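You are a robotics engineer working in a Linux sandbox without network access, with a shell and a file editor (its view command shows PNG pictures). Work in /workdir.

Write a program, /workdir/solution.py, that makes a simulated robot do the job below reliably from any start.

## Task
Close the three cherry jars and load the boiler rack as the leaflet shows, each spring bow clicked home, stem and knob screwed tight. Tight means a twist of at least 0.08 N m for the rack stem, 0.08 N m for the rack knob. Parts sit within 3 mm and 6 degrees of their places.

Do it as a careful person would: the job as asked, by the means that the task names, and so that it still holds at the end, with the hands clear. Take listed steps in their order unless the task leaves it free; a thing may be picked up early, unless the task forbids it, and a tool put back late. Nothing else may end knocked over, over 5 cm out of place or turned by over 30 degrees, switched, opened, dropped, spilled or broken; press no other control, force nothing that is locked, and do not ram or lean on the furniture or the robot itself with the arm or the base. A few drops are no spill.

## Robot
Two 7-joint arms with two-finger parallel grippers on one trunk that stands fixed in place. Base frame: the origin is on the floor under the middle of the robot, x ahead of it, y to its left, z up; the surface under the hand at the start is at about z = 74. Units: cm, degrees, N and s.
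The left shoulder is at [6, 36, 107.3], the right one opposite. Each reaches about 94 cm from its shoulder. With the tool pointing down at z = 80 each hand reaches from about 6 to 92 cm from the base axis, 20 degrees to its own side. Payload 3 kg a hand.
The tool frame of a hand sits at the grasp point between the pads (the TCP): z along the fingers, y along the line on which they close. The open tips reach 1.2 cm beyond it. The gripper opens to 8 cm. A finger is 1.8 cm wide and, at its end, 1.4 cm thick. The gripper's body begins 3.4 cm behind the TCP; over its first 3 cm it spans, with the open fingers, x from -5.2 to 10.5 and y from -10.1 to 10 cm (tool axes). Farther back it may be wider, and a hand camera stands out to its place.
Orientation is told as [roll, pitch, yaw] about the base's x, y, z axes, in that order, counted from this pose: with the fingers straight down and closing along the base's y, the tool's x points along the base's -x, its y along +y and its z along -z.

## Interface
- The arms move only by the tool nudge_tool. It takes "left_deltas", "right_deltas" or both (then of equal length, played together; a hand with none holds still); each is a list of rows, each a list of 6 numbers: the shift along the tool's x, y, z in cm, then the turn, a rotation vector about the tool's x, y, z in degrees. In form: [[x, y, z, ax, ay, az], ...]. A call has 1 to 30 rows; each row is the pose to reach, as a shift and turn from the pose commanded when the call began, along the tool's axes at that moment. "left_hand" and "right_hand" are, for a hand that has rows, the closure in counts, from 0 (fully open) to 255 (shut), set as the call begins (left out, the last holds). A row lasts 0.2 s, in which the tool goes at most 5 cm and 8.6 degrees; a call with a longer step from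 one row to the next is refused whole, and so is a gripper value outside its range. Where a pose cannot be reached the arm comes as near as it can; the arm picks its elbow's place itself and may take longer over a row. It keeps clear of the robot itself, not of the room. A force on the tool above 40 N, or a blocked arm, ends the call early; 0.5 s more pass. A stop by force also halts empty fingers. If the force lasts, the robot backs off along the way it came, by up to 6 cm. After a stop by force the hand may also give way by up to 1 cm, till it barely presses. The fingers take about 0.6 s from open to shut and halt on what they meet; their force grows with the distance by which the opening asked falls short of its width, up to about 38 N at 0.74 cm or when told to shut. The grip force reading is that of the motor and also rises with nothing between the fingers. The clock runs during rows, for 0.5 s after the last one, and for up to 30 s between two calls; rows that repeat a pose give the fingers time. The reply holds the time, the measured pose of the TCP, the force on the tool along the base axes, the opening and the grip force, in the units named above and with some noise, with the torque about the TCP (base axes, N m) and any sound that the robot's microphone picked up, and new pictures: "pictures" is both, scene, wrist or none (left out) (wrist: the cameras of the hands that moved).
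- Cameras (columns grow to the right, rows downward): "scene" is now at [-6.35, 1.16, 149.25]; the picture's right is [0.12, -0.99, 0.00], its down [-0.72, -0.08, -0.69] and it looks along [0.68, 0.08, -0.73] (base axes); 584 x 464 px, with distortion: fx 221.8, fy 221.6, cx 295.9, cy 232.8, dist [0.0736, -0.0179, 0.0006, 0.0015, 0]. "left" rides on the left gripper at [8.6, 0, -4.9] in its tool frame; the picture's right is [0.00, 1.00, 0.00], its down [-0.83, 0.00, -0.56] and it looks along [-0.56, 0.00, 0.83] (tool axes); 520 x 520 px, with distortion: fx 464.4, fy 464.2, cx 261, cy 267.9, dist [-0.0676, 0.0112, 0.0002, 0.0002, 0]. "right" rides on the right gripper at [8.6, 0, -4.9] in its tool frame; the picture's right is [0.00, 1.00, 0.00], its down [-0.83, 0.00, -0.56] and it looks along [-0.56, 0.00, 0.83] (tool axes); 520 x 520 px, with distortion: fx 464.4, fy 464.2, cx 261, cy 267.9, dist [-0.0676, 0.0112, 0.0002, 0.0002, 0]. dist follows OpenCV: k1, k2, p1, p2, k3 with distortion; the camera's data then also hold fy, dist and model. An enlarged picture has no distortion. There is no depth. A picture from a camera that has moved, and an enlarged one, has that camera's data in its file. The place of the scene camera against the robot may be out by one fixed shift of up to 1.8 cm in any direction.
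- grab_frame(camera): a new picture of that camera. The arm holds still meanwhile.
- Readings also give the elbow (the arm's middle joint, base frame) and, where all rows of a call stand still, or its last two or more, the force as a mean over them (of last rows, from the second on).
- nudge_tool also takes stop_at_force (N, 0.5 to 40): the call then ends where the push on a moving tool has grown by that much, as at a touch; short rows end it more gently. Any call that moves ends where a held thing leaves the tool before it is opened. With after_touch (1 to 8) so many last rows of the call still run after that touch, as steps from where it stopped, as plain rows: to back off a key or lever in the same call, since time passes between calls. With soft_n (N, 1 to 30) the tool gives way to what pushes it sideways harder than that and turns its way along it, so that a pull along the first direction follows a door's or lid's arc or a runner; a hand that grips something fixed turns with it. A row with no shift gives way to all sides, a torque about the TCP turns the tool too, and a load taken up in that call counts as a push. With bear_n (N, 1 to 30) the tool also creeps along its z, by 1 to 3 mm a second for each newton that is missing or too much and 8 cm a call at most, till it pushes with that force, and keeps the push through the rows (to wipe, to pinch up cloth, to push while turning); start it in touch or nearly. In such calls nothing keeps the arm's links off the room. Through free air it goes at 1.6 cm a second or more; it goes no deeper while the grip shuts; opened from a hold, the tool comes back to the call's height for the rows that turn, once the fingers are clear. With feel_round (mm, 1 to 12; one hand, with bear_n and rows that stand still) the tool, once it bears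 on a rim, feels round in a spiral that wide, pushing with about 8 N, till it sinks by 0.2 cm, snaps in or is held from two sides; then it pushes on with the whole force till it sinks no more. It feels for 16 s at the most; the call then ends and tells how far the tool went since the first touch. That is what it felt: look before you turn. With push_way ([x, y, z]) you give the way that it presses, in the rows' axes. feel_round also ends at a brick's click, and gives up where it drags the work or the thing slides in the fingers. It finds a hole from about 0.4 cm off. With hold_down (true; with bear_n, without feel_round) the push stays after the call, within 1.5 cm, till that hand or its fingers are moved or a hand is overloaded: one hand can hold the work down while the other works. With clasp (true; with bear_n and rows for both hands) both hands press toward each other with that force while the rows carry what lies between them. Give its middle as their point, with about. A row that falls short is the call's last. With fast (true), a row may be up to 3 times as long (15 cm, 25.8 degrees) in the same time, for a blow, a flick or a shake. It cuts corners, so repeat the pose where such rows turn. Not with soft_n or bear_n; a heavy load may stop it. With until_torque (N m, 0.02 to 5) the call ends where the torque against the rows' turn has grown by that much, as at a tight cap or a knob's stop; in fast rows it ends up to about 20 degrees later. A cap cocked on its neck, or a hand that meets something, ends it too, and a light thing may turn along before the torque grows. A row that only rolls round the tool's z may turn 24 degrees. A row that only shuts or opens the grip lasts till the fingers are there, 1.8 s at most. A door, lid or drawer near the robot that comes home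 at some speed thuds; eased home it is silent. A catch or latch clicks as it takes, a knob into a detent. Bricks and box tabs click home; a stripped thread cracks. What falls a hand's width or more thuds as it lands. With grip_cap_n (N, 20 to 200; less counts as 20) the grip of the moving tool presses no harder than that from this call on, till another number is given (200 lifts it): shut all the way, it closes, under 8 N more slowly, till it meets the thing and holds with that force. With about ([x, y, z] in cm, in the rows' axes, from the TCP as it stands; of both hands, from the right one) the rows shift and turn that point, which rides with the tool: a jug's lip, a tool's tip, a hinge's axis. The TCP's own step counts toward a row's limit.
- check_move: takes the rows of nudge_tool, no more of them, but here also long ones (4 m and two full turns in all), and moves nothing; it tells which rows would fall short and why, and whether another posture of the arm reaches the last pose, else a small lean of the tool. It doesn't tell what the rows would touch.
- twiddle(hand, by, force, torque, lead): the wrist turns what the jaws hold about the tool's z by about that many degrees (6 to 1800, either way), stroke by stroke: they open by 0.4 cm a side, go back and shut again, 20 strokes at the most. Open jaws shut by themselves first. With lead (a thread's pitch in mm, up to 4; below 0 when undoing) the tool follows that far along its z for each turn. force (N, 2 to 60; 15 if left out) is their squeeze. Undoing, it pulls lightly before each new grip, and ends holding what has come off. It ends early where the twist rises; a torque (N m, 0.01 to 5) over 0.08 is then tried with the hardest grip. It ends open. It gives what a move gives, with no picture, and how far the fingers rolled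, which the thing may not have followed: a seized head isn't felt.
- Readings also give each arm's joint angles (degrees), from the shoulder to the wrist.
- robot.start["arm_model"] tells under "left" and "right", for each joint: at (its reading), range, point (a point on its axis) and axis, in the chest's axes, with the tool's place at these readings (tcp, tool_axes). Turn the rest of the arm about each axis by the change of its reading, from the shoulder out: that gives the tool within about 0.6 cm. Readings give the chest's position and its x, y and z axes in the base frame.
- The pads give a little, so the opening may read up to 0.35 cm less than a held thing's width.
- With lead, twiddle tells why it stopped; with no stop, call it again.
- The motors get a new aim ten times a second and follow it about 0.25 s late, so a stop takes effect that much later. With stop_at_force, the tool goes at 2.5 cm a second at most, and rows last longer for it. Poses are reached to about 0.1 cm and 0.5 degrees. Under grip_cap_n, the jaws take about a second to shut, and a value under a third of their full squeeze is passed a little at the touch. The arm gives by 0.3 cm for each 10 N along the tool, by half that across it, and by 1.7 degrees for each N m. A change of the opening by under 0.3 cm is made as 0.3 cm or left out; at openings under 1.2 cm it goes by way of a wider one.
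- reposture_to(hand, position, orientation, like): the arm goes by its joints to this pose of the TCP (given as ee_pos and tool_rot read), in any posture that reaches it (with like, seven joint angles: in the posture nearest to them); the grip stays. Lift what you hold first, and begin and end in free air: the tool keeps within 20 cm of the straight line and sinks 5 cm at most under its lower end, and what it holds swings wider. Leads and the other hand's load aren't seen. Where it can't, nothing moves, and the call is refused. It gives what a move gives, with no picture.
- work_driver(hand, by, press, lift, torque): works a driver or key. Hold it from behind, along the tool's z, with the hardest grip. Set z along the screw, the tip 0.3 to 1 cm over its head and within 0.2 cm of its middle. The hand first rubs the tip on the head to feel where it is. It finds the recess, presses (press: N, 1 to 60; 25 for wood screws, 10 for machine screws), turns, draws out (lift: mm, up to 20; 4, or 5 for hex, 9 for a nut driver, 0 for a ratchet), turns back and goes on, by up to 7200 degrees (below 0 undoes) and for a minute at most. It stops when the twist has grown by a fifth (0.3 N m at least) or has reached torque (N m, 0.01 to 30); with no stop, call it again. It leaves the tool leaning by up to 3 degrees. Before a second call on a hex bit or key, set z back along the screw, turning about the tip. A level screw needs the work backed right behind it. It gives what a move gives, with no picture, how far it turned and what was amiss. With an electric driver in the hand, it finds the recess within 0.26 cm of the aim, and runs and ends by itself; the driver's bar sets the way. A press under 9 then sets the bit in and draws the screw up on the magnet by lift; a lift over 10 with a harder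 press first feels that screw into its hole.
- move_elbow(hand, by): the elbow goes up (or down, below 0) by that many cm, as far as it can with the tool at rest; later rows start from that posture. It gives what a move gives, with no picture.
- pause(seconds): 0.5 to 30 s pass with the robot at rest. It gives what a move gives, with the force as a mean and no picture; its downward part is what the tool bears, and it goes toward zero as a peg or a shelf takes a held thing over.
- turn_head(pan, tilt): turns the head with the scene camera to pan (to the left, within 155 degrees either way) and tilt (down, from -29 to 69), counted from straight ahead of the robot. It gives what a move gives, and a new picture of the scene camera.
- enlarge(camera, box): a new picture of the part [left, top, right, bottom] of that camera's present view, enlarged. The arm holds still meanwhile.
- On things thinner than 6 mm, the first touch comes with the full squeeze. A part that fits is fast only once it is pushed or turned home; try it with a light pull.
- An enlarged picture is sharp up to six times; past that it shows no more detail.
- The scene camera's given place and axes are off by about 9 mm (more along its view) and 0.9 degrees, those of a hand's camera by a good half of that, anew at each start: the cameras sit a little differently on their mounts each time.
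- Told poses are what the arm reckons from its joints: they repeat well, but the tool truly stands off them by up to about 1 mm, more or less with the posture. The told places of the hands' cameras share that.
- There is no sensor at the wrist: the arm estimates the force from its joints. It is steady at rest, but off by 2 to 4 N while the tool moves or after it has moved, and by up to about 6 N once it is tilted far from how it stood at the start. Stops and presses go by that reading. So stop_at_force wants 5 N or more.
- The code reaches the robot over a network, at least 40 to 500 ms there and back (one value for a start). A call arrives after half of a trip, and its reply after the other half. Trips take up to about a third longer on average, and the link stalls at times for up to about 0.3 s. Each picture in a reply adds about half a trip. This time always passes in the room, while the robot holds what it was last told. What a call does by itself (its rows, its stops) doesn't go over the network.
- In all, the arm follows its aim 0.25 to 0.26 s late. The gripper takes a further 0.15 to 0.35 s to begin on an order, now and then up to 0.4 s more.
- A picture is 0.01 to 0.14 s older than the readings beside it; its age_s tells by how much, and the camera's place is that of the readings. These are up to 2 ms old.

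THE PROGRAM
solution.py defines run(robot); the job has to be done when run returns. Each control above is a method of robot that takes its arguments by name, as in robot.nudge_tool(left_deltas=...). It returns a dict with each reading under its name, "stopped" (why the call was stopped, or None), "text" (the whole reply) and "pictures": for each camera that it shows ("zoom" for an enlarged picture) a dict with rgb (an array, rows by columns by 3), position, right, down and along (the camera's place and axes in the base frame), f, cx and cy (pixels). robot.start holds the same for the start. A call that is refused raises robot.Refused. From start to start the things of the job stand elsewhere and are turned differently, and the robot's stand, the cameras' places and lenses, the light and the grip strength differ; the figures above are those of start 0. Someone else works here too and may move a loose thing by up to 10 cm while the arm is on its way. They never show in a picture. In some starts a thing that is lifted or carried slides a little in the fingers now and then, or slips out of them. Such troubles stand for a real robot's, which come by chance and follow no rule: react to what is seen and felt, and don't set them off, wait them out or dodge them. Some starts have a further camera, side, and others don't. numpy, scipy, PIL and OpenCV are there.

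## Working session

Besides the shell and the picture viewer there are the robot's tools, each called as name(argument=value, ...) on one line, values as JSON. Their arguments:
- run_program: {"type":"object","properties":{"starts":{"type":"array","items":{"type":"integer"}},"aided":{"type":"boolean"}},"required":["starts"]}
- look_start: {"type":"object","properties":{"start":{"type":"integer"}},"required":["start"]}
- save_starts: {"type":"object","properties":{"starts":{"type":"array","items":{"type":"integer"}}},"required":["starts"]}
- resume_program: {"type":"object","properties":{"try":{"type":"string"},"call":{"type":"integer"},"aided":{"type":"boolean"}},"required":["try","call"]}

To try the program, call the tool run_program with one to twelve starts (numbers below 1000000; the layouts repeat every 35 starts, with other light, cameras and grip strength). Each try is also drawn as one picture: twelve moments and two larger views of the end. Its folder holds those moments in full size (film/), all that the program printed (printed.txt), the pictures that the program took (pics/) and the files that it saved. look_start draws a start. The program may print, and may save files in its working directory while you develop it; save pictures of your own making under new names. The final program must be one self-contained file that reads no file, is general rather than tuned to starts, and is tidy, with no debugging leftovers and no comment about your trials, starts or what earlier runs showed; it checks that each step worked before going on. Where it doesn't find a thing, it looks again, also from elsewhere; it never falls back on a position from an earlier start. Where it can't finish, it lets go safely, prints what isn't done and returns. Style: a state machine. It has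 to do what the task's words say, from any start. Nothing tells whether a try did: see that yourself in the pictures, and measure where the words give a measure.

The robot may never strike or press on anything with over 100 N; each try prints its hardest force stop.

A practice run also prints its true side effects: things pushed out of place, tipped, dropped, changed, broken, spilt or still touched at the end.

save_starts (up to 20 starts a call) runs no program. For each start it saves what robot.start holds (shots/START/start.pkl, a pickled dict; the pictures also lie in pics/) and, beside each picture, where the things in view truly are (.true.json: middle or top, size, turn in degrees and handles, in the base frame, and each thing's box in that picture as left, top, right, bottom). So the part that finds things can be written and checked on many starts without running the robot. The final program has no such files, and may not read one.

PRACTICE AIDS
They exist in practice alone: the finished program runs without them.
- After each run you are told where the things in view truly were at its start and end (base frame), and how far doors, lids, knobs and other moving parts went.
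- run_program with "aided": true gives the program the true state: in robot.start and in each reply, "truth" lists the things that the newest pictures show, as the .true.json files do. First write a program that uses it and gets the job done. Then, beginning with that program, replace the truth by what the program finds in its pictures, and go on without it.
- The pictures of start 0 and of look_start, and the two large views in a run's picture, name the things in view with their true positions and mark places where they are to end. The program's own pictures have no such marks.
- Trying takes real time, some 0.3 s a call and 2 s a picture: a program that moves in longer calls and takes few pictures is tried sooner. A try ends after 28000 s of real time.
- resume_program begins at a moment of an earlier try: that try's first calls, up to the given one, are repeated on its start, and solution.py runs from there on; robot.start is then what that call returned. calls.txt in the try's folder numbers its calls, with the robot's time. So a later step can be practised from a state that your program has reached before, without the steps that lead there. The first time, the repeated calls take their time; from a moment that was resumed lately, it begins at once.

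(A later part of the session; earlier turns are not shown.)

```bash
cd /workdir/dev/src; cat p2_vision.py p3_arms.py
```

```text
# ------------------------------------------------------------------------------------------------
# Seeing
# ------------------------------------------------------------------------------------------------

WOOD = np.log(np.float32([156, 122, 80]))
# Colours as log(red / green), log(green / blue) and log(green), each against the table's wood:
# the middle, then the tolerance.
TINTS = {
    "wood": ((0, 0, 0), (0.08, 0.12, 0.4)),
    "grey": ((-0.26, -0.44, -0.1), (0.12, 0.2, 0.7)),
    "red": ((0.9, -0.45, -1.0), (0.55, 0.35, 1.3)),
    "orange": ((0.6, 0.08, -0.2), (0.3, 0.25, 0.7)),
    "green": ((-0.17, 0.12, 0.0), (0.09, 0.18, 0.6)),
    "blue": ((-0.7, -1.0, -0.2), (0.35, 0.45, 1.0)),
    "dark": ((-0.05, -0.1, -0.8), (0.2, 0.3, 0.5)),
    "dull": ((-0.15, -0.28, -0.3), (0.12, 0.2, 0.6)),
    "pale": ((0.02, -0.04, 0.4), (0.1, 0.15, 0.25)),
    "dim": ((0.15, -0.1, -0.3), (0.35, 0.4, 0.6)),
    "cream": ((-0.17, -0.18, 0.65), (0.08, 0.12, 0.4)),
    "white": ((-0.2, -0.3, 0.6), (0.12, 0.22, 0.45)),
}
Sight = namedtuple("Sight", "view points ways weights spots share")
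Fit = namedtuple("Fit", "pose support colour share")  # share: how much of it is in view


def blur(image, sigma):
    return cv2.GaussianBlur(image, (0, 0), sigma)


def colours(logs):
    return logs @ np.float32([[1, 0, 0], [-1, 1, 1], [0, -1, 0]])


def camera_pose(picture):
    pose = move(*picture["position"])
    axes = np.column_stack([picture["right"], picture["down"], picture["along"]])
    pose[:3, :3] = Rotation.from_matrix(axes).as_matrix()
    return pose


class View:
    """A picture without distortion, as logarithms of its brightness against the table's wood.

    The camera's x is the picture's right, its y down and its z along the view.
    """

    def __init__(self, logs, camera, focal, centre):
        self.logs, self.camera, self.focal, self.centre = logs, camera, focal, np.array(centre)
        self.size = np.array(logs.shape[1::-1])
        self.maps, self.screens = {}, []

    @classmethod
    def of(cls, picture, error=np.eye(4)):
        logs = np.log(picture["rgb"].astype(np.float32) + 10) - WOOD
        few = blur(logs, 1.5)[::4, ::4]
        wood = few[(np.abs(colours(few)) < (0.17, 0.22, 0.7)).all(2)]
        if len(wood) > 200:
            logs -= np.median(wood, axis=0)
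        return cls(logs, camera_pose(picture) @ error, picture["f"], (picture["cx"], picture["cy"]))

    @classmethod
    def from_above(cls, views, low, high, scale=7.0):
        """Views from one place, joined as a camera there that looks straight down would see them."""
        eye = origin(views[0].camera)
        size = (np.subtract(high, low) * scale).astype(int)
        joined = cls(np.zeros((*size[::-1], 3), np.float32), move(*eye, ax=180),
                     scale * (eye[2] - TABLE_Z), scale * np.array([eye[0] - low[0], high[1] - eye[1]]))
        total = np.full((*size[::-1], 1), 1e-6, np.float32)
        for view in views:
            warp = view.matrix() @ inv(joined.matrix())
            weight = view.margin(np.indices(view.size).T).astype(np.float32) ** 3
            logs, weight = (cv2.warpPerspective(image, warp, size, flags=cv2.WARP_INVERSE_MAP | 1)
                            for image in (view.logs, weight))
            joined.logs += logs * weight[..., None]
            total += weight[..., None]
        joined.logs /= total
        return joined

    def matrix(self):
        """From directions in the base frame to pixels."""
        lens = np.diag([self.focal, self.focal, 1])
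        lens[:2, 2] = self.centre
        return lens @ self.camera[:3, :3].T

    def project(self, points):
        local = (points - origin(self.camera)) @ self.camera[:3, :3]
        return self.centre + self.focal * local[..., :2] / np.maximum(local[..., 2:], 1e-3)

    def at_height(self, pixel, z):
        """The point at height z that a pixel shows."""
        ray = inv(self.matrix()) @ [*pixel, 1]
        return origin(self.camera) + ray * (z - self.camera[2, 3]) / ray[2]

    def scale(self, point):
        """Pixels to the cm at a point."""
        return self.focal / norm(point - origin(self.camera))

    def margin(self, pixels):
        return np.minimum(pixels, self.size - 1 - pixels).min(-1)

    def sample(self, image, pixels):
        return cv2.remap(image, pixels.clip(-9, 9999).astype(np.float32), None, cv2.INTER_LINEAR)

    def edges(self):
        """Edge strength with its direction (as a double angle), in units of the picture's grain."""
        if "edges" not in self.maps:
            logs = blur(self.logs, 1.0)
            across, down = (cv2.Sobel(logs, -1, *order) / 8 for order in ((1, 0), (0, 1)))
            field = np.dstack([dot(across, across) - dot(down, down), 2 * dot(across, down)])
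            self.maps["edges"] = field / (6 * np.median(norm(field, axis=2)) + 2e-4)
        return self.maps["edges"]

    def soft_edges(self, sigma):
        """The same with all clear edges counted alike, and spread over `sigma` pixels."""
        if sigma not in self.maps:
            field = self.edges() / (1 + norm(self.edges(), axis=2, keepdims=True))
            self.maps[sigma] = blur(field, sigma) * np.float32(np.hypot(1, sigma / 2))
        return self.maps[sigma]

    def tint(self, name, sigma):
        """How well each pixel matches a colour, from 0 to 1, spread over `sigma` pixels."""
        if "colours" not in self.maps:
            colour = colours(blur(self.logs, 1.0))
            wood = (np.abs(colour) < (0.08, 0.12, 0.6)).all(2).astype(np.float32)
            light, share = (cv2.blur(image, (161, 161)) for image in (wood * colour[..., 2], wood))
            colour[..., 2] -= light / (share + 0.03)
            self.maps["colours"] = colour
        if (name, sigma) not in self.maps:
            middle, tolerance = np.float32(TINTS[name])
            off = (self.maps["colours"] - middle) / tolerance
            self.maps[name, sigma] = blur(1 / (1 + dot(off, off) ** 3), sigma)
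        return self.maps[name, sigma]


def sight(view, shape, pose, screens=()):
    """What a view should show of a shape at a pose, behind other (shape, pose) pairs."""
    eye = origin(view.camera)

    def shown(points):
        seen = view.margin(view.project(points)) > 4
        for other, at in (*screens, *view.screens):
            seen[seen] = ~other.hides(place(inv(at), points[seen]), place(inv(at), eye)[0])
        return seen

    scale = view.scale(place(pose, (shape.low + shape.high) / 2)[0])
    points, ways = shape.edges(place(inv(pose), eye)[0], min(7 / scale, shape.radius / 6))
    points, ways = place(pose, points), rotate(pose, ways)
    spots = {tint: place(pose, at)[shown(place(pose, at))] for tint, at in shape.spots.items()}
    seen = shown(points)
    points, ways = points[seen], ways[seen]
    # Edges count for more the fewer there are that run the same way.
    runs = unit(view.project(points + 0.01 * ways) - view.project(points))
    weights = ((runs @ runs.T) ** 16).sum(1) ** -0.5
    return Sight(view, points, ways, weights * len(weights) / weights.sum(), spots, seen.mean())


def trace(seen, shifts, every=1):
    """The pixels of a sight's edges, and their normals, once they have moved by each shift."""
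    points, ways = seen.points[::every], seen.ways[::every]
    pixels = seen.view.project(place(shifts, points))
    ways = unit(seen.view.project(place(shifts, points + 0.01 * ways)) - pixels)
    return pixels, ways[..., ::-1] * [-1, 1]


def response(field, normals):
    x, y = normals[..., 0], normals[..., 1]
    return field[..., 0] * (x * x - y * y) + field[..., 1] * 2 * x * y


def colour_match(view, spots, shifts, sigma=1):
    """How well the view shows the colours of the spots, once they have moved by each shift."""
    match = np.ones(len(shifts))
    for tint, points in spots.items():
        if len(points):
            match *= view.sample(view.tint(tint, sigma), view.project(place(shifts, points))).mean(1)
    return match


def slopes(seen, shift_of, values):
    """Edge pixels and normals at some values, and how fast each value moves them across."""
    trials = values + 0.01 * np.eye(len(values) + 1, len(values), -1)
    pixels, normals = trace(seen, shift_of(trials))
    return pixels[0], normals[0], dot(pixels[1:] - pixels[0], normals[0]).T / 0.01


def search(seen, shift_of, spans):
    """The values, within their spans, that best lay a sight on its picture, and their score."""
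    slope = slopes(seen, shift_of, 0 * spans)[2] * spans
    _, rates, axes = np.linalg.svd(slope / len(slope) ** 0.5, full_matrices=False)
    extents = np.abs(axes).sum(1) * rates  # in pixels, along axes that move the edges independently
    axes = axes / (rates[:, None] + 1e-6)
    sigma = next(s for s in (1.5, 3, 6, 12, 24, 48, 96)
                 if s == 96 or np.prod(2 * np.round(extents / s) + 1) < 12000)
    cells = grid(*[np.arange(-n, n + 1) for n in np.round(extents / sigma)]) @ axes * sigma
    cells = cells[(np.abs(cells) <= 1 + sigma / 2 * (extents > sigma / 2) @ np.abs(axes)).all(1)]
    while True:
        cells = np.unique(np.vstack([cells, 0 * spans]).clip(-1, 1).round(4), axis=0)
        shifts = shift_of(cells * spans)
        every = 1 + len(seen.points) * len(cells) // 500000
        pixels, normals = trace(seen, shifts, every)
        scores = np.average(response(seen.view.sample(seen.view.soft_edges(sigma), pixels), normals),
                            axis=1, weights=seen.weights[::every])
        if spans[:3].max() >= 1:
            scores += 0.3 * colour_match(seen.view, seen.spots, shifts, sigma / 1.5)
        scores -= 0.02 * dot(cells, cells)
        if sigma == 0.75:
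            return cells[scores.argmax()] * spans, scores.max()
        sigma /= 2
        near = grid(*[[-1, 0, 1] if extent > sigma else [0] for extent in extents]) @ axes * sigma
        best = cells[np.argsort(-scores)[:max(6, 1000 // len(near))]]
        cells = (best[:, None] + near).reshape(-1, len(spans))


def nearest_edges(view, pixels, normals, reach):
    """How far along each normal the nearest clear edge lies, and how clear it is."""
    offsets = np.arange(-2 * reach, 2 * reach + 0.1, 0.5)
    samples = view.sample(view.edges(), pixels[:, None] + offsets[:, None] * normals[:, None])
    profile = np.sqrt(response(samples, normals[:, None]).clip(0))
    before, middle, after = profile[:, :-2], profile[:, 1:-1], profile[:, 2:]
    clear = (middle > before) * (middle >= after) * middle ** 2 / (1 + middle ** 2)
    pick = np.arange(len(pixels)), (clear / (1 + (offsets[1:-1] / reach) ** 2)).argmax(1)
    curve = np.minimum(before[pick] - 2 * middle[pick] + after[pick], -1e-6)
    return offsets[1:-1][pick[1]] + ((before - after)[pick] / curve).clip(-1, 1) / 4, clear[pick]


def adjust(seen, shift_of, spans, values):
    """Refine values by robust least squares; also returns the share of edges that are there."""
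    for reach in (3, 3, 2, 2, 1.5, 1.5, 1.5):
        pixels, normals, slope = slopes(seen, shift_of, values)
        gaps, clear = nearest_edges(seen.view, pixels, normals, reach)
        weights = seen.weights * clear / (1 + (2 * gaps / reach) ** 2) * min(1, 60 / len(gaps))
        prior = 4 / (spans + 1e-4) ** 2
        values = values + np.linalg.solve(slope.T * weights @ slope + np.diag(prior),
                                          slope.T @ (weights * gaps) - prior * values)
    return values, np.mean(seen.weights * clear / (1 + (gaps / 1.5) ** 4))


def half_turn(shape, pose):
    """How far a shape can turn about the vertical, either way, before it looks the same again."""
    return shape.period / 2 if lean(pose) < 30 else 180


def fit(view, shape, guess, spans, screens=(), pivot=None):
    """The pose, near a guess, at which a shape matches a view.

    `spans` says how far it may be shifted along and turned about the pivot's axes, which are
    the base's, at the shape's origin, unless given.
    """
    spans = np.array(spans, float)
    pivot = move(*origin(guess)) if pivot is None else pivot
    spans[5] = min(spans[5], half_turn(shape, guess))
    sectors = int(np.ceil(spans[5] / 20)) or 1
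    spans[5] /= sectors

    def shift_of(values):
        return pivot @ motion(values) @ inv(pivot)

    found = []
    for turn in (2 * np.arange(sectors) + 1 - sectors) * spans[5]:
        start = shift_of([0, 0, 0, 0, 0, turn]) @ guess
        seen = sight(view, shape, start, screens)
        if len(seen.points) > 15:
            values, score = search(seen, shift_of, spans)
            found.append((score, values + [0, 0, 0, 0, 0, turn]))
    if not found:
        return Fit(guess, 0, 0, 0)
    values = max(found, key=lambda entry: entry[0])[1]
    start, values[5] = shift_of([0, 0, 0, 0, 0, values[5]]) @ guess, 0
    seen = sight(view, shape, shift_of(values) @ start, screens)
    if len(seen.points) <= 15:
        return Fit(guess, 0, 0, 0)
    back = inv(shift_of(values))
    values, support = adjust(seen, lambda trial: shift_of(trial) @ back, spans, values)
    colour = colour_match(view, seen.spots, shift_of(values)[None] @ back)[0]
    return Fit(shift_of(values) @ start, support, colour, seen.share)


def find(view, shape, rest, low, high, screens=(), count=6):
    """Fits of a shape that rests as given anywhere between two corners, the likeliest first."""
    cell = np.clip(np.ptp(np.vstack(list(shape.spots.values())), axis=0).max() / 9, 0.6, 1.5)
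    axes = [np.arange(a, b + cell, cell) for a, b in zip(low, high)]
    places, eye = move(*grid(*axes).T), origin(view.camera)
    sigma = round(0.5 * cell * view.scale(origin(places[len(places) // 2] @ rest)))
    turns = np.arange(-half_turn(shape, rest), half_turn(shape, rest) + 1, 15)
    spots = {tint: place(rest, points) for tint, points in shape.spots.items()}
    heat = np.array([np.hstack([colour_match(view, spots, some @ move(az=turn), max(sigma, 1))
                                for some in np.array_split(places, len(places) // 30000 + 1)])
                     for turn in turns])
    body = place(rest, shape.skin)
    for other, at in screens:  # leave out the places behind and beneath other things
        warm = heat.max(0) > 0.05
        middles = origin(places[warm]) + body.mean(0)
        taller = place(at, other.skin)
        taller = cKDTree(taller[taller[:, 2] > body[:, 2].max(), :2])
        free = taller.query(middles[:, :2])[0] > np.ptp(body, axis=0)[:2].min() / 2
        heat[:, warm] *= free & ~other.hides(place(inv(at), middles), place(inv(at), eye))
    best, fits = heat.max(0), []
    while len(fits) < count and best.max() > 0.05:
        index = best.argmax()
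        best[norm(origin(places - places[index]), axis=1) < 3 * cell + 1] = 0
        guess = places[index] @ move(az=turns[heat[:, index].argmax()]) @ rest
        turn = 180 if shape in (RACK, RING) else 20
        fits.append(fit(view, shape, guess, [1 + cell, 1 + cell, 0, 0, 0, turn], screens))
    return sorted(fits, key=lambda found: -found.support * found.colour ** 0.5)


def camera_error(views, poses):
    """How a hand's camera sits off its mount, from where the rack seems to be in several views.

    Also returns the rack's true pose, and how far (cm) the views still disagree.
    """
    marks = circles((9, 1.2), (3, 3))

    def rack(values):
        return move(*origin(poses[-1])[:2] + values[6:8], TABLE_Z, az=heading(poses[-1]) + values[8])

    def misfit(values):
        return np.hstack([
            (view.project(place(view.camera @ inv(view.camera @ motion(values[:6])) @ rack(values), marks))
             - view.project(place(pose, marks))).ravel() / view.scale(origin(pose))
            for view, pose in zip(views, poses)])

    values = least_squares(lambda values: np.append(misfit(values), 0.1 * values[:6]), np.zeros(9)).x
    return motion(values[:6]), rack(values), np.sqrt(np.mean(misfit(values) ** 2))


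# ------------------------------------------------------------------------------------------------
# Arms
# ------------------------------------------------------------------------------------------------

FLANGE, WRIST_OFFSET, UPPER_ARM, FOREARM, FOREARM_KINK = 21.07, 8.8, 32.7, 39.3, 12.1
NEAREST, FARTHEST = 26.0, 71.3  # from the shoulder to the wrist
ROLL_SPAN = 152.0               # of the last joint, either way from its middle
PARK_JOINTS = [-30, -27, -24, 133, -11, 73, 10]
Posture = namedtuple("Posture", "span roll bend wrist forearm elbow")


class Arm:
    """One arm: where it is, what it can reach, and its moves."""

    def __init__(self, robot, name):
        self.robot, self.name = robot, name
        self.side = 1 if name == "left" else -1
        model = robot.start["arm_model"][name]
        self.shoulder = np.add(robot.start["chest position"], model["point"][0])
        self.mid_roll = self.side * np.mean(model["range"][6])
        self.park = move(*self.shoulder) @ move(az=58 * self.side) @ move(42, 0, 7) @ DOWN
        self.read(robot.start)
        self.aim = self.pose
        picture = robot.start["pictures"][name]
        self.mount = inv(self.pose) @ camera_pose(picture)
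        self.frame = [0, 0, *picture["rgb"].shape[1::-1]]
        self.camera_error = np.eye(4)

    def read(self, reply):
        self.reply = reply
        self.pose = move(*reply[self.name + "_ee_pos"])
        turn = Rotation.from_euler("xyz", reply[self.name + "_tool_rot"], degrees=True)
        self.pose[:3, :3] = turn.as_matrix() @ DOWN[:3, :3]
        self.width = reply[self.name + "_width"]
        self.joints = np.array(reply[self.name + "_joint angles"])
        self.roll = self.side * self.joints[6]

    def look(self):
        picture = self.robot.enlarge(camera=self.name, box=self.frame)["pictures"]["zoom"]
        self.pose = camera_pose(picture) @ inv(self.mount)
        view = View.of(picture, self.camera_error)
        view.screens = self.fingers()
        return view

    def fingers(self):
        return [(FINGER, self.pose @ move(az=turn) @ move(y=self.width / 2)) for turn in (0, 180)]

    def parked(self):
        return norm(origin(self.pose - self.park)) < 3

    # What the arm can reach

    def posture(self, tools):
        """The arm's posture, elbow up, at these tool poses."""
        along = tools[..., :3, 2]
        flange = origin(tools) - FLANGE * along
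        reach = flange - self.shoulder
        depth = dot(reach, along)
        span = np.hypot(depth, norm(reach - depth[..., None] * along, axis=-1) - WRIST_OFFSET)
        cosine = (FOREARM ** 2 + span ** 2 - UPPER_ARM ** 2) / (2 * FOREARM * span)
        dip, forearm = np.arccos(np.clip(cosine, -1, 1))[..., None], reach
        for _ in range(4):
            outward = unit(forearm - dot(forearm, along)[..., None] * along)
            wrist = flange - WRIST_OFFSET * outward
            line = unit(wrist - self.shoulder)
            from_elbow, forearm = (np.cos(angle) * line - np.sin(angle) * unit(UP - line[..., 2:] * line)
                                   for angle in (dip, dip + np.radians(FOREARM_KINK)))
        roll = np.degrees(np.arctan2(-dot(outward, tools[..., :3, 1]),
                                     -dot(outward, tools[..., :3, 0])))
        bend = np.degrees(np.arccos(dot(forearm, along)))
        return Posture(span, wrap(roll - self.mid_roll), bend, wrist, forearm,
                       wrist - FOREARM * from_elbow)

    def strain(self, tools):
        """How near the arm is to a limit at these poses: 0 is at ease, inf is out of reach."""
        posture = self.posture(tools)
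        slack = np.stack([(FARTHEST - posture.span) / 3, (posture.span - NEAREST) / 6,
                          (ROLL_SPAN - np.abs(posture.roll)) / 20, (posture.bend - 20) / 18])
        costs = (np.clip(1 - slack, 0, 1) ** 2).sum(0) + (posture.span - 50).clip(0) / 40
        return np.where(slack.min(0) < 0, np.inf, costs)

    # Paths

    def polar(self, tool, roll):
        """A pose as radius, bearing and height about the shoulder, lean (2) and twist."""
        x, y, z = origin(tool) - self.shoulder
        bearing = np.degrees(np.arctan2(y, x))
        local = move(az=-bearing) @ tool
        swing = unit(np.cross(-UP, local[:3, 2])) * np.degrees(np.arccos(-local[2, 2].clip(-1, 1)))
        twist = heading(move(0, 0, 0, *-swing) @ local @ DOWN)
        return np.array([np.hypot(x, y), bearing, z, *swing[:2], roll + wrap(twist - roll)])

    def from_polar(self, values):
        radius, bearing, z, lean_x, lean_y, twist = values.T
        return (move(*self.shoulder, az=bearing) @ move(radius, 0, z, lean_x, lean_y)
                @ move(az=twist) @ DOWN)

    def route(self, goal, height):
        """Three runs of poses: up to a height, round the shoulder, and down to the goal."""
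        first = self.polar(self.aim, self.roll)
        last = self.polar(goal, self.mid_roll + self.posture(goal).roll)
        corners = np.array([first, first, last, last])
        corners[1:3, 2] = np.maximum(corners[1:3, 2], height - self.shoulder[2])
        counts = norm(np.diff(corners, axis=0) * [1, 1.2, 1, .5, .5, .5], axis=1).astype(int) + 1
        values = np.vstack([np.linspace(a, b, count + 1)[1:]
                            for a, b, count in zip(corners, corners[1:], counts)])
        for _ in range(3):
            span = self.posture(self.from_polar(values[:-1])).span
            values[:-1, 0] -= span - np.clip(span, NEAREST - 1, FARTHEST + 0.2)
        return np.split(self.from_polar(values), np.cumsum(counts)[:2])

    def lifted(self, rise):
        """The pose that much higher up, or as far up as the arm reaches."""
        poses = move(z=np.linspace(0, min(rise, max(self.park[2, 3] - self.aim[2, 3], 0)), 8)) @ self.aim
        return poses[np.argmax(np.append(self.posture(poses[1:]).span, np.inf) > FARTHEST)]

    def line(self, goal):
        """Poses along the straight line to the goal."""
        whole = steps_of(inv(self.aim) @ goal)
        count = int(norm(whole * [5, 5, 5, 1, 1, 1])) + 1
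        return self.aim @ motion(np.linspace(0, 1, count + 1)[1:, None] * whole)

    # Moves

    def send(self, poses, **options):
        """One call through these poses. Returns whether it ended at a touch that was asked for."""
        rows = steps_of(inv(self.aim) @ poses).tolist()
        self.read(self.robot.nudge_tool(**{self.name + "_deltas": rows}, **options))
        stopped = self.reply["stopped"] or ""
        short = any("out of reach" in key for key in self.reply)
        if stopped or short or "bear_n" in options:
            self.aim = self.pose
        else:
            # Rows count from the commanded pose, which the readings give only roughly.
            slack = np.repeat([0.08, 0.3], 3)
            off = 0.7 * steps_of(inv(self.pose) @ poses[-1])
            self.aim = self.pose @ motion(off.clip(-slack, slack))
        if short:
            raise Snag(f"the {self.name} arm fell short")
        if stopped and "as was asked" not in stopped:
            raise Snag(stopped)
        return bool(stopped)

    def follow(self, path, pace=4.3, **options):
        """Go along a path at up to `pace` cm a row, starting and ending gently."""
        steps = steps_of(inv(np.concatenate([[self.aim], path[:-1]])) @ path)
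        costs = np.maximum(norm(steps[:, :3], axis=1) / pace, norm(steps[:, 3:], axis=1) / 6.8)
        total, picks, spent = costs.sum(), [], 0.0
        for index, (done, cost) in enumerate(zip(np.cumsum(costs), costs)):
            allowed = min(1.0, 0.45 + 0.5 * min(done, total - done))
            if spent and spent + cost > allowed:
                picks.append(index - 1)
                spent = 0.0
            spent += cost
        rows = path[picks + [-1, -1]]
        while len(rows):
            turned = norm(steps_of(inv(self.aim) @ rows[:30])[:, 3:], axis=1)
            count = int(np.argmax(np.append(turned, np.inf) > 110))
            if self.send(rows[:count], **options):
                return True
            rows = rows[count:]
        return False

    def slide(self, goal, **options):
        return self.follow(self.line(goal), **options)

    def grip(self, opening):
        """Set the jaws, and return the opening that they came to."""
        counts = int(np.clip(round(255 * (1 - opening / 8)), 0, 255))
        self.send(np.array([self.aim] * 3), **{self.name + "_hand": counts})
        return self.width

    def raise_elbow(self):
        """Bring the arm back to the posture that `posture` reckons with."""
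        sag = self.posture(self.pose).elbow[2] - self.reply[self.name + "_elbow"][2]
        if sag > 3:
            self.read(self.robot.move_elbow(hand=self.name, by=float(sag)))
            self.aim = self.pose

    def unwind(self):
        """Go to the parking place by the joints, from high up, which undoes a twisted posture."""
        turn = Rotation.from_matrix((self.park @ DOWN)[:3, :3]).as_euler("xyz", degrees=True)
        self.read(self.robot.reposture_to(hand=self.name, position=origin(self.park).tolist(),
                                          orientation=turn.tolist(), like=PARK_JOINTS))
        self.aim = self.pose

    def twiddle(self, **options):
        self.read(self.robot.twiddle(hand=self.name, **options))
        self.aim = self.pose
        return self.reply["stopped"] or ""
```

```bash
cd /workdir/dev/src; cat p4_world.py p5_plan.py
```

```text
# ------------------------------------------------------------------------------------------------
# What stands where, and the room that it leaves for the hands
# ------------------------------------------------------------------------------------------------

Sought = namedtuple("Sought", "count support colour rests")
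ON_TABLE = move(z=TABLE_Z)
# What to look for and in which order, how clear a find has to be, and how each thing rests.
SOUGHT = {
    LEAFLET: Sought(1, 0.33, 0.5, [ON_TABLE]),
    BOWL: Sought(1, 0.36, 0.5, [ON_TABLE]),
    RACK: Sought(1, 0.42, 0.7, [ON_TABLE]),
    THERMOMETER: Sought(1, 0.45, 0.15, [ON_TABLE @ PEGS[1]]),
    KNOB: Sought(1, 0.62, 0.4, [ON_TABLE @ PEGS[1]]),
    HOLDER: Sought(1, 0.3, 0, []),
    STEM: Sought(1, 0.35, 0, []),
    JAR: Sought(3, 0.42, 0.2, [ON_TABLE]),
    RING: Sought(3, 0.5, 0.55, [ON_TABLE @ RING_STANDS[1]]),
    TRAY: Sought(1, 0.3, 0, []),
    LID: Sought(3, 0.5, 0.45, [ON_TABLE @ LID_STANDS[1]]),
    STAND: Sought(1, 0.45, 0.45, [ON_TABLE]),
    BOW: Sought(3, 0.48, 0.3, [ON_TABLE @ move(z=0.6, ax=90)]),
}
NEAR = [0.15, 0.15, 0.1, 1.5, 1.5, 1.5]


class Thing:
    """A shape at a pose that is known to within `doubt`; it moves along with its carrier."""

    def __init__(self, shape, pose, doubt):
        self.shape, self.doubt, self.home, self.done = shape, doubt, pose, False
        self.carrier, self.local = None, pose

    @property
    def pose(self):
        return self.carrier.pose @ self.local if self.carrier else self.local

    @pose.setter
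    def pose(self, pose):
        self.local = inv(self.carrier.pose) @ pose if self.carrier else pose

    def attach(self, carrier):
        pose, self.carrier = self.pose, carrier
        self.pose = pose

    def middle(self):
        return place(self.pose, (self.shape.low + self.shape.high) / 2)[0]

    def points(self):
        return place(self.pose, self.shape.skin)

    def lies(self):
        return lean(self.pose) > 45


def box_gaps(points, low, high):
    """How far points lie outside a box; below 0 inside it."""
    beyond = np.maximum(low - points, points - high)
    return norm(beyond.clip(0), axis=-1) + np.minimum(beyond.max(-1), 0)


def crowding(gaps):
    """The cost of coming this close to something. The hand is rounder than its boxes."""
    costs = (1.2 / np.maximum(gaps, 0.15) - 0.48).clip(0) + 40 * (0.15 - gaps).clip(0)
    return np.where(gaps < -0.5, np.inf, costs)


class World:
    def __init__(self, things=()):
        self.things = list(things)

    def all(self, shape):
        return [thing for thing in self.things if thing.shape is shape]

    def missing(self, shape):
        return SOUGHT[shape].count - len(self.all(shape))

    def screens(self, behind=None):
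        return [(thing.shape, thing.pose) for thing in self.things if thing is not behind]

    def held_by(self, arm):
        return next((thing for thing in self.things if thing.carrier is arm), None)

    # Finding things

    def hints(self, shape):
        """Where a shape may be, going by the things that belong with it."""
        loose = {kind: [thing.pose for thing in self.all(kind) if not thing.carrier]
                 for kind in SOUGHT}
        if shape is HOLDER:
            ways = [(knob, origin(other - knob)) for knob in loose[KNOB]
                    for other in loose[THERMOMETER] if apart(knob, other) < 9]
            return [move(*origin(knob), az=np.degrees(np.arctan2(way[1], way[0]))) @ inv(PEGS[1])
                    for knob, way in ways]
        if shape is TRAY and len(loose[RING]) == 3:
            return [min(loose[RING], key=lambda ring: apart(ring, np.mean(loose[RING], axis=0)))
                    @ inv(RING_STANDS[1])]
        fixture, places = {STEM: (HOLDER, PEGS[:1]), KNOB: (HOLDER, PEGS[1:2]),
                           THERMOMETER: (HOLDER, PEGS[2:]), RING: (TRAY, RING_STANDS),
                           LID: (TRAY, LID_STANDS), BOW: (STAND, SADDLES)}.get(shape, (RACK, []))
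        return [pose @ local for pose in loose[fixture] for local in places]

    def overlaps(self, shape, pose):
        """Whether a shape would take up the room of a thing that is known already."""
        others = [thing.points() for thing in self.things if thing.shape not in (TRAY, HOLDER)]
        if not others or shape in (TRAY, HOLDER):
            return False
        gaps = cKDTree(np.vstack(others)).query(place(pose, shape.skin), distance_upper_bound=1)[0]
        return np.mean(gaps < 0.6) > 0.2

    def discover(self, view, low, high, doubt):
        """Add the missing things that a view shows between two corners."""
        for shape, sought in SOUGHT.items():
            if not self.missing(shape):
                continue
            fits = [fit(view, shape, hint, [2, 2, 0, 0, 0, 12], self.screens())
                    for hint in self.hints(shape)]
            if shape is BOW:  # its colours are those of a bow on the bare table
                fits = [found._replace(colour=1) for found in fits]
            for rest in sought.rests:
                fits += find(view, shape, rest, low, high, self.screens(), self.missing(shape) + 3)
            for found in sorted(fits, key=lambda found: -found.support * found.colour ** 0.5):
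                if (self.missing(shape) and found.support > sought.support and found.share > 0.4
                        and found.colour >= sought.colour and not self.overlaps(shape, found.pose)):
                    self.things.append(Thing(shape, found.pose, doubt))

    def measure(self, view, thing, spans, pivot=None, share=0.3):
        """Move a thing to where a view shows it, and say whether it does.

        A thing that is known well stays about where it is, unless it clearly fits better elsewhere.
        """
        screens = self.screens(thing)
        found = fit(view, thing.shape, thing.pose, spans, screens, pivot)
        if thing.doubt < 0.2:
            near = fit(view, thing.shape, thing.pose, np.minimum(spans, NEAR), screens, pivot)
            found = near if near.support > 0.85 * found.support else found
        if found.support < 0.75 * SOUGHT[thing.shape].support or found.share < share:
            return False
        thing.pose = found.pose
        return True

    def refresh(self, view):
        """Measure the things in doubt that are well in view."""
        for thing in self.things:
            share = 0.25 if thing.shape is LEAFLET else 0.6
            if thing.doubt > 0.2 and sight(view, thing.shape, thing.pose).share > share:
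                if self.measure(view, thing, [thing.doubt + 1] * 2 + [0, 0, 0, 10], share=0.2):
                    thing.doubt, thing.home = 0.1, thing.pose

    # Keeping clear of them

    def gaps(self, arm, tools, opening, part=None, at=None):
        """How near the arm comes to anything at each tool pose.

        The hand works on `part`, at the pose `at`; what lies right below that is not in the way.
        """
        others = [thing for thing in self.things if thing is not part and thing.carrier is not arm]
        points = np.vstack([thing.points() for thing in others] + [[0, 0, -99]])
        doubts = np.hstack([np.full(len(thing.shape.skin), thing.doubt) for thing in others] + [0])
        if part and at[2, 3] > TABLE_Z + 1:
            beside = norm(points[:, :2] - origin(at)[:2], axis=1) > min(part.shape.radius, 2.9) + 0.15
            beside |= points[:, 2] > place(at, part.shape.skin)[:, 2].max()
            points, doubts = points[beside], doubts[beside]
        load = None if part else self.held_by(arm)
        fingers = FINGER_BOXES + [0, opening / 2, 0]
        corners = np.vstack([grid(*box.T) for box in HAND_BOXES])
        posture, gaps = arm.posture(tools), []
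        for tool, wrist, forearm in zip(tools, posture.wrist, posture.forearm):
            lowest = place(tool, corners)[:, 2].min()
            floor = min(lowest, tool[2, 3] - 2, *(place(tool @ load.local, load.shape.skin)[:, 2]
                                                  if load else ()))
            near = (points[:, 2] + doubts > floor - 3) & (norm(points - origin(tool), axis=1) < 40)
            local = place(inv(tool), points[near])
            mirrored = np.column_stack([local[:, 0], np.abs(local[:, 1]), local[:, 2]])
            each = [box_gaps(mirrored, *box) for box in (*fingers, *HAND_BOXES)]
            each.append(np.hypot((norm(local[:, :2], axis=1) - WRIST_RADIUS).clip(0),
                                 (local[:, 2] - WRIST_START).clip(0)))
            each += [norm(points[near] - wrist + back * forearm, axis=1) - 8 for back in (0, 12)]
            if load:
                each.append(box_gaps(place(inv(load.local), local), load.shape.low, load.shape.high))
            gaps.append(min((np.min(each, axis=0) - doubts[near]).min(initial=9), lowest - TABLE_Z))
        return np.array(gaps)

    def effort(self, arm, tools, opening, part=None, at=None):
        """The cost of holding the tool at each pose: inf where it is out of reach or of room."""
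        flat = tools.reshape(-1, 4, 4)
        costs = np.maximum(arm.strain(flat), arm.strain(move(z=5) @ flat))
        costs[flat[:, 2, 2] > -0.4] = np.inf
        fine = np.isfinite(costs)
        costs[fine] += crowding(self.gaps(arm, flat[fine], opening, part, at))
        return costs.reshape(tools.shape[:-2])

    def hidden(self, points, eyes, behind=None):
        """The share of the points that is hidden from each eye."""
        starts, ends = np.tile(points, (len(eyes), 1)), np.repeat(eyes, len(points), axis=0)
        hidden = np.zeros(len(starts), bool)
        for shape, pose in self.screens(behind):
            hidden |= shape.hides(place(inv(pose), starts), place(inv(pose), ends))
        return hidden.reshape(-1, len(points)).mean(1)


# ------------------------------------------------------------------------------------------------
# How each part is held, and where it goes
# ------------------------------------------------------------------------------------------------

class Grip:
    """A family of grasps: tool poses in a part's frame, by spin and by tilt about the jaws' line.

    `at` is the point between the pads (or several), its z toward the hand; the tips go `depth`
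    past it. A tilt below 0 leans the hand toward its camera. With `skews` the hand also comes in
    askew (`entries`), and the part turns square to the pads (`poses`) as they close.
    """

    def __init__(self, at, depth, spins, tilts, widths, opening, release, skews=np.eye(4)):
        self.widths, self.opening, self.release = widths, opening, release
        tilts = np.array(tilts, float)
        past = (depth - 0.9 * np.abs(np.sin(np.radians(tilts)))) / np.cos(np.radians(tilts))
        spun = (at.reshape(-1, 1, 4, 4) @ move(az=spins)).reshape(-1, 1, 1, 4, 4)
        skews = skews.reshape(-1, 1, 4, 4)
        self.entries, self.poses = (
            (spun @ turns @ DOWN @ move(ay=tilts) @ move(z=past - 1.2)).reshape(-1, len(tilts), 4, 4)
            for turns in (skews, np.broadcast_to(np.eye(4), skews.shape)))
        askew = norm(steps_of(inv(self.poses) @ self.entries)[..., 3:], axis=-1)
        self.costs = np.abs(tilts) / 15 + 0.5 * (tilts != 0) + askew / 8


ANY_SPIN = np.arange(0, 360, 15)
ROD_TILTS = [0, -30, 30, -45, 45]  # a rod slips into the pads' groove from lesser tilts
GRIPS = {
    JAR: Grip(move(z=5.7), 1.2, ANY_SPIN, [0, -12, 12, -24, 24], (5.0, 5.9), 7.8, 7.0),
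    RING: Grip(move(4.12, 0, 0.12), 0.7, [0, 180], [0, -10, 10, -20, 20], (0.7, 1.3), 3.0, 2.2),
    LID: Grip(move(z=0.7), 0.5, ANY_SPIN, [0, -10, 10, -20, 20], (5.4, 5.9), 7.4, 7.0),
    BOW: Grip(move(z=0.1), 0.9, [90, -90], [0, -8, -16, -24], (6.4, 7.0), 8.0, 7.8),
    STEM: Grip(move(z=11.7), 1.2, ANY_SPIN, ROD_TILTS, (1.2, 1.7), 4.0, 3.0),
    KNOB: Grip(move(z=3.0), 1.2, ANY_SPIN, [0, -15, 15], (3.5, 4.1), 6.0, 5.5),
    THERMOMETER: Grip(move(z=15.0), 1.2, ANY_SPIN, ROD_TILTS, (1.0, 1.6), 4.0, 3.0),
}
# A bow that lies on its side is taken across its feet and given to the other hand. Where that
# can't be done, it is pinched by its strip and first laid down elsewhere.
TO_HAND_OVER = Grip(move(z=-2.2, ax=-90), 0.38, [-90], [0, -12], (6.4, 7.0), 8.0, 8.0)
PINCH = Grip(move([0, 0.85, -0.85, 3.29, -3.29], 0.6, [0, 0.17, 0.17, -1.15, -1.15], ax=-90)
             @ move(az=[0, -22, 22, -87, 87]), 0.7, [0, 180], np.arange(-18, 43, 6), (-1, 0.6),
             1.5, 1.5, skews=move(0, 0, 0, *grid([0, -7, 7], [0], [0, -9, 9]).T))

# In the leaflet's order: what each part goes on and where, how far above that place it first
# meets it, the push (N) that puts it home, and the depth that is then left to screw.
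Step = namedtuple("Step", "base places entry push thread", defaults=[0])
STEPS = {
    JAR: Step(RACK, COLLARS, 1.6, 8),
    RING: Step(JAR, [move(z=7.4)], 0.8, 0),
    LID: Step(JAR, [move(z=7.65)], 0.6, 7),
    BOW: Step(JAR, [move(z=8.93, az=90)], 3.0, 26),
    STEM: Step(RACK, [move(z=1.8)], 1.4, 6, 0.5),
    KNOB: Step(STEM, [move(z=13)], 1.2, 6, 0.8),
    THERMOMETER: Step(RACK, [SOCKET], 3.5, 7),
}
SET_DOWN = Step(None, [], 0, 6)
DETOUR_COST = 4


class Plan(namedtuple("Plan", "cost part arm grip index seat then", defaults=[None])):
    """An arm takes a part with one grasp of a grip, to a seat or `then` to the other hand."""

    @property
    def grasp(self):
        return self.grip.poses[self.index]

    @property
    def entry(self):
        return self.part.pose @ self.grip.entries[self.index]


class Seat:
    """A place for a part: on a base, or (with no base) a spare spot on the table."""

    def __init__(self, base, local):
        self.base, self.local = base, local

    @property
    def pose(self):
        return self.base.pose @ self.local if self.base else self.local


def cheapest(plans):
    return min(plans, key=lambda plan: plan.cost)


class Planner:
    def __init__(self, world, arms):
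        self.world, self.arms, self.table = world, arms, None

    def other(self, arm):
        return self.arms[1 - self.arms.index(arm)]

    def open_seats(self, shape):
        step, done = STEPS[shape], [part for part in self.world.all(shape) if part.done]
        seats = [Seat(base, local) for base in self.world.all(step.base) for local in step.places]
        return [seat for seat in seats if all(apart(seat.pose, part.pose) > 2 for part in done)]

    def viewpoint(self, arms, target, distance, tilt=15, roll=None):
        """The arm and the tool pose from which best to look at a point."""
        turns, best = grid(ANY_SPIN, [-20, -10, 0, 15, 30]), (np.inf, None, None)
        for arm in arms:
            tools = move(az=turns[:, 0]) @ DOWN @ move(ay=turns[:, 1])
            tools = move(*(target - place(tools @ arm.mount, [0, 0, distance])[:, 0]).T) @ tools
            wanted = arm.roll - arm.mid_roll if roll is None else roll
            costs = (np.abs(turns[:, 1] - tilt) / 15 + arm.parked() + arm.strain(tools)
                     + np.abs(arm.posture(tools).roll - wanted) / (150 if roll is None else 25))
            for index in np.argsort(costs):
                if costs[index] >= best[0]:
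                    break
                tool = tools[index:index + 1]
                cost = (costs[index] + crowding(self.world.gaps(arm, tool, 8) - 1.5)[0]
                        + 3 * self.world.hidden(target + [[0, 0, 3]], origin(tool @ arm.mount))[0])
                best = min(best, (cost, arm, tool[0]), key=lambda entry: entry[0])
        return best[1:]

    def path(self, arm, goal):
        """The lowest way to a goal that keeps clear of everything."""
        for height in np.append(np.arange(min(arm.aim[2, 3], goal[2, 3]), 112, 3), 112):
            up, across, down = arm.route(goal, height)
            if self.world.gaps(arm, across[::-2], arm.width).min() > 2:
                break
        return np.concatenate([up, across, down])

    def put_costs(self, arm, part, grip, tools, seat):
        costs = self.world.effort(arm, tools, grip.release, part, seat.pose)
        if seat.base and part.shape in (JAR, STEM, THERMOMETER):
            fine = np.isfinite(costs)
            mouth = place(seat.pose, circles((0.6, STEPS[part.shape].entry + 0.6)))
            costs[fine] += 4 * self.world.hidden(mouth, origin(tools[fine] @ arm.mount), part)
        return costs

    def best_pick(self, arm, part, grip, later=0):
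        """The least cost of picking a part, with the later costs of each grasp, and that grasp."""
        tools, costs = (part.pose @ grip.entries).reshape(-1, 4, 4), (grip.costs + later).ravel()
        least, best = costs + arm.strain(tools), (np.inf, 0)
        for some in np.array_split(least.argsort(), len(tools) // 20 + 1):
            if least[some[0]] < best[0]:
                efforts = self.world.effort(arm, tools[some], grip.opening, part, part.pose)
                best = min(best, *zip(costs[some] + efforts, some))
        return best[0], np.unravel_index(best[1], grip.costs.shape)

    def straight(self, arm, part, seat, put_costs):
        """The plan that takes a part to a seat, with a hand-over for a bow that lies on its side."""
        grip = GRIPS[part.shape]
        if part.shape is not BOW or not part.lies():
            cost, index = self.best_pick(arm, part, grip, put_costs)
            return Plan(cost + 0.7 * arm.parked(), part, arm, grip, index, seat)
        costs = (put_costs + grip.costs)[0]
        taking = Plan(costs.min(), part, arm, grip, (0, costs.argmin()), seat)
        cost, index = self.best_pick(self.other(arm), part, TO_HAND_OVER, taking.cost)
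        return Plan(cost, part, self.other(arm), TO_HAND_OVER, index, None, taking)

    def direct(self, parts, seats):
        """The best plan for each of some like parts (rows) and each seat (columns)."""
        shape, columns = parts[0].shape, []
        for seat in seats:
            tools = seat.pose @ GRIPS[shape].poses
            puts = [self.put_costs(arm, parts[0], GRIPS[shape], tools, seat) for arm in self.arms]
            # A ring held the other way round is hard to see; the other parts can be put at any spin.
            puts = [costs + [[0], [3]] if shape is RING else costs.min(0, keepdims=True)
                    for costs in puts]
            columns.append([cheapest(self.straight(arm, part, seat, costs)
                                     for arm, costs in zip(self.arms, puts)) for part in parts])
        return list(zip(*columns))

    def ahead(self):
        """A planner for the table as it will be once the jars stand in the rack."""
        jars = [Thing(JAR, pose, 0.1) for pose in self.world.all(RACK)[0].pose @ COLLARS]
        lids = [Thing(LID, jar.pose @ STEPS[LID].places[0], 0.1) for jar in jars]
        others = [thing for thing in self.world.things if thing.shape not in (JAR, RING, LID)]
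        return Planner(World(jars + lids + others), self.arms)

    def spare_poses(self, part):
        """Poses in which a part may rest on the roomiest bare places of the table."""
        spots = move(*grid(np.arange(36, 69, 4), np.arange(-44, 45, 4)).T, TABLE_Z)
        bare = colour_match(self.table, {"wood": circles((1, 0), (3, 0), (6, 0))}, spots) > 0.7
        points = np.vstack([thing.points()[:, :2] for thing in self.world.things if thing is not part])
        room = cKDTree(points).query(origin(spots)[:, :2])[0]
        merit, poses = np.minimum(room, 13) - 0.08 * np.abs(spots[:, 1, 3]) - 20 * ~bare, []
        rests = move(z=0.6, az=np.arange(0, 360, 45)) @ move(ax=90) if part.lies() else [np.eye(4)]
        for _ in range(4):
            poses += list(spots[merit.argmax()] @ rests)
            merit[apart(spots, poses[-1]) < 14] -= 10
        return poses

    def detour(self, part, seat, later):
        """The plan that lays a part down where it is easier to take, going by the planner `later`."""
        grip = PINCH if part.lies() else GRIPS[part.shape]
        ghosts = [Thing(part.shape, pose, 0.1) for pose in self.spare_poses(part)]
        costs = DETOUR_COST + np.array([plan.cost for plan, in later.direct(ghosts, [seat])])
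        plans = []
        for arm in self.arms:
            cost, index = self.best_pick(arm, part, grip)
            tools = np.array([ghost.pose for ghost in ghosts]) @ grip.poses[index]
            totals = cost + costs + self.world.effort(arm, tools, grip.release, part, ghosts[0].pose)
            plans.append(Plan(totals.min(), part, arm, grip, index,
                              Seat(None, ghosts[totals.argmin()].pose)))
        return cheapest(plans)

    def share_out(self, parts):
        """A plan for each of some like parts, each to a seat of its own."""
        table = self.direct(parts, self.open_seats(parts[0].shape))
        costs = [[min(plan.cost, 1000) for plan in row] for row in table]
        return [table[row][column] for row, column in zip(*linear_sum_assignment(costs))]

    def eased(self, plan, later):
        """The plan, or a detour for its part where that comes cheaper."""
        if plan.cost < 2 * DETOUR_COST or not (plan.part.shape in (JAR, LID) or plan.part.lies()):
            return plan
        return cheapest([plan, self.detour(plan.part, (plan.then or plan).seat, later)])

    def plan(self, parts):
        """The next move for some like parts. Bows leave their corners before jars hem them in."""
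        if parts[0].shape is JAR and not self.world.missing(BOW):
            later = self.ahead()
            for plan in later.share_out(self.world.all(BOW)):
                eased = self.eased(plan, later)
                if eased is not plan:
                    return eased
        plans = self.share_out(parts)
        if cheapest(plans).cost > 2 * DETOUR_COST:
            plans = [self.eased(plan, self) for plan in plans]
        return cheapest(plans)

    def best_spin(self, plan):
        """The seat of a held part, spun as far as its symmetry allows to suit the arm."""
        part, seat = plan.part, plan.seat
        spins = move(az=np.arange(0, 360, part.shape.period or 7.5) if lean(seat.pose) < 45 else [0])
        costs = self.put_costs(plan.arm, part, plan.grip, seat.pose @ spins @ inv(part.local), seat)
        if np.isinf(costs.min()):
            raise Snag(f"there is no room to put the {part.shape.name} in place")
        return Seat(seat.base, seat.local @ spins[costs.argmin()])

    def meeting(self, plan):
        """The pose, in free air between the arms, at which a bow changes hands."""
        between = -unit((plan.grasp + plan.then.grasp)[:3, 2])
        level = np.eye(4)
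        level[:3, :3] = [[1, 0, 0], np.cross(between, [1, 0, 0]), between]
        poses = move(*grid([40, 44, 48, 52], [-6, 0, 6], [97, 102, 107]).T,
                     az=90 - 90 * plan.arm.side) @ level
        costs = sum(self.world.effort(each.arm, poses @ each.grasp, 8) for each in (plan, plan.then))
        costs += norm(origin(poses) - [46, 0, 97], axis=1) / 15
        costs += apart(poses, self.world.all(RACK)[0].pose) < 12
        return poses[costs.argmin()]
```

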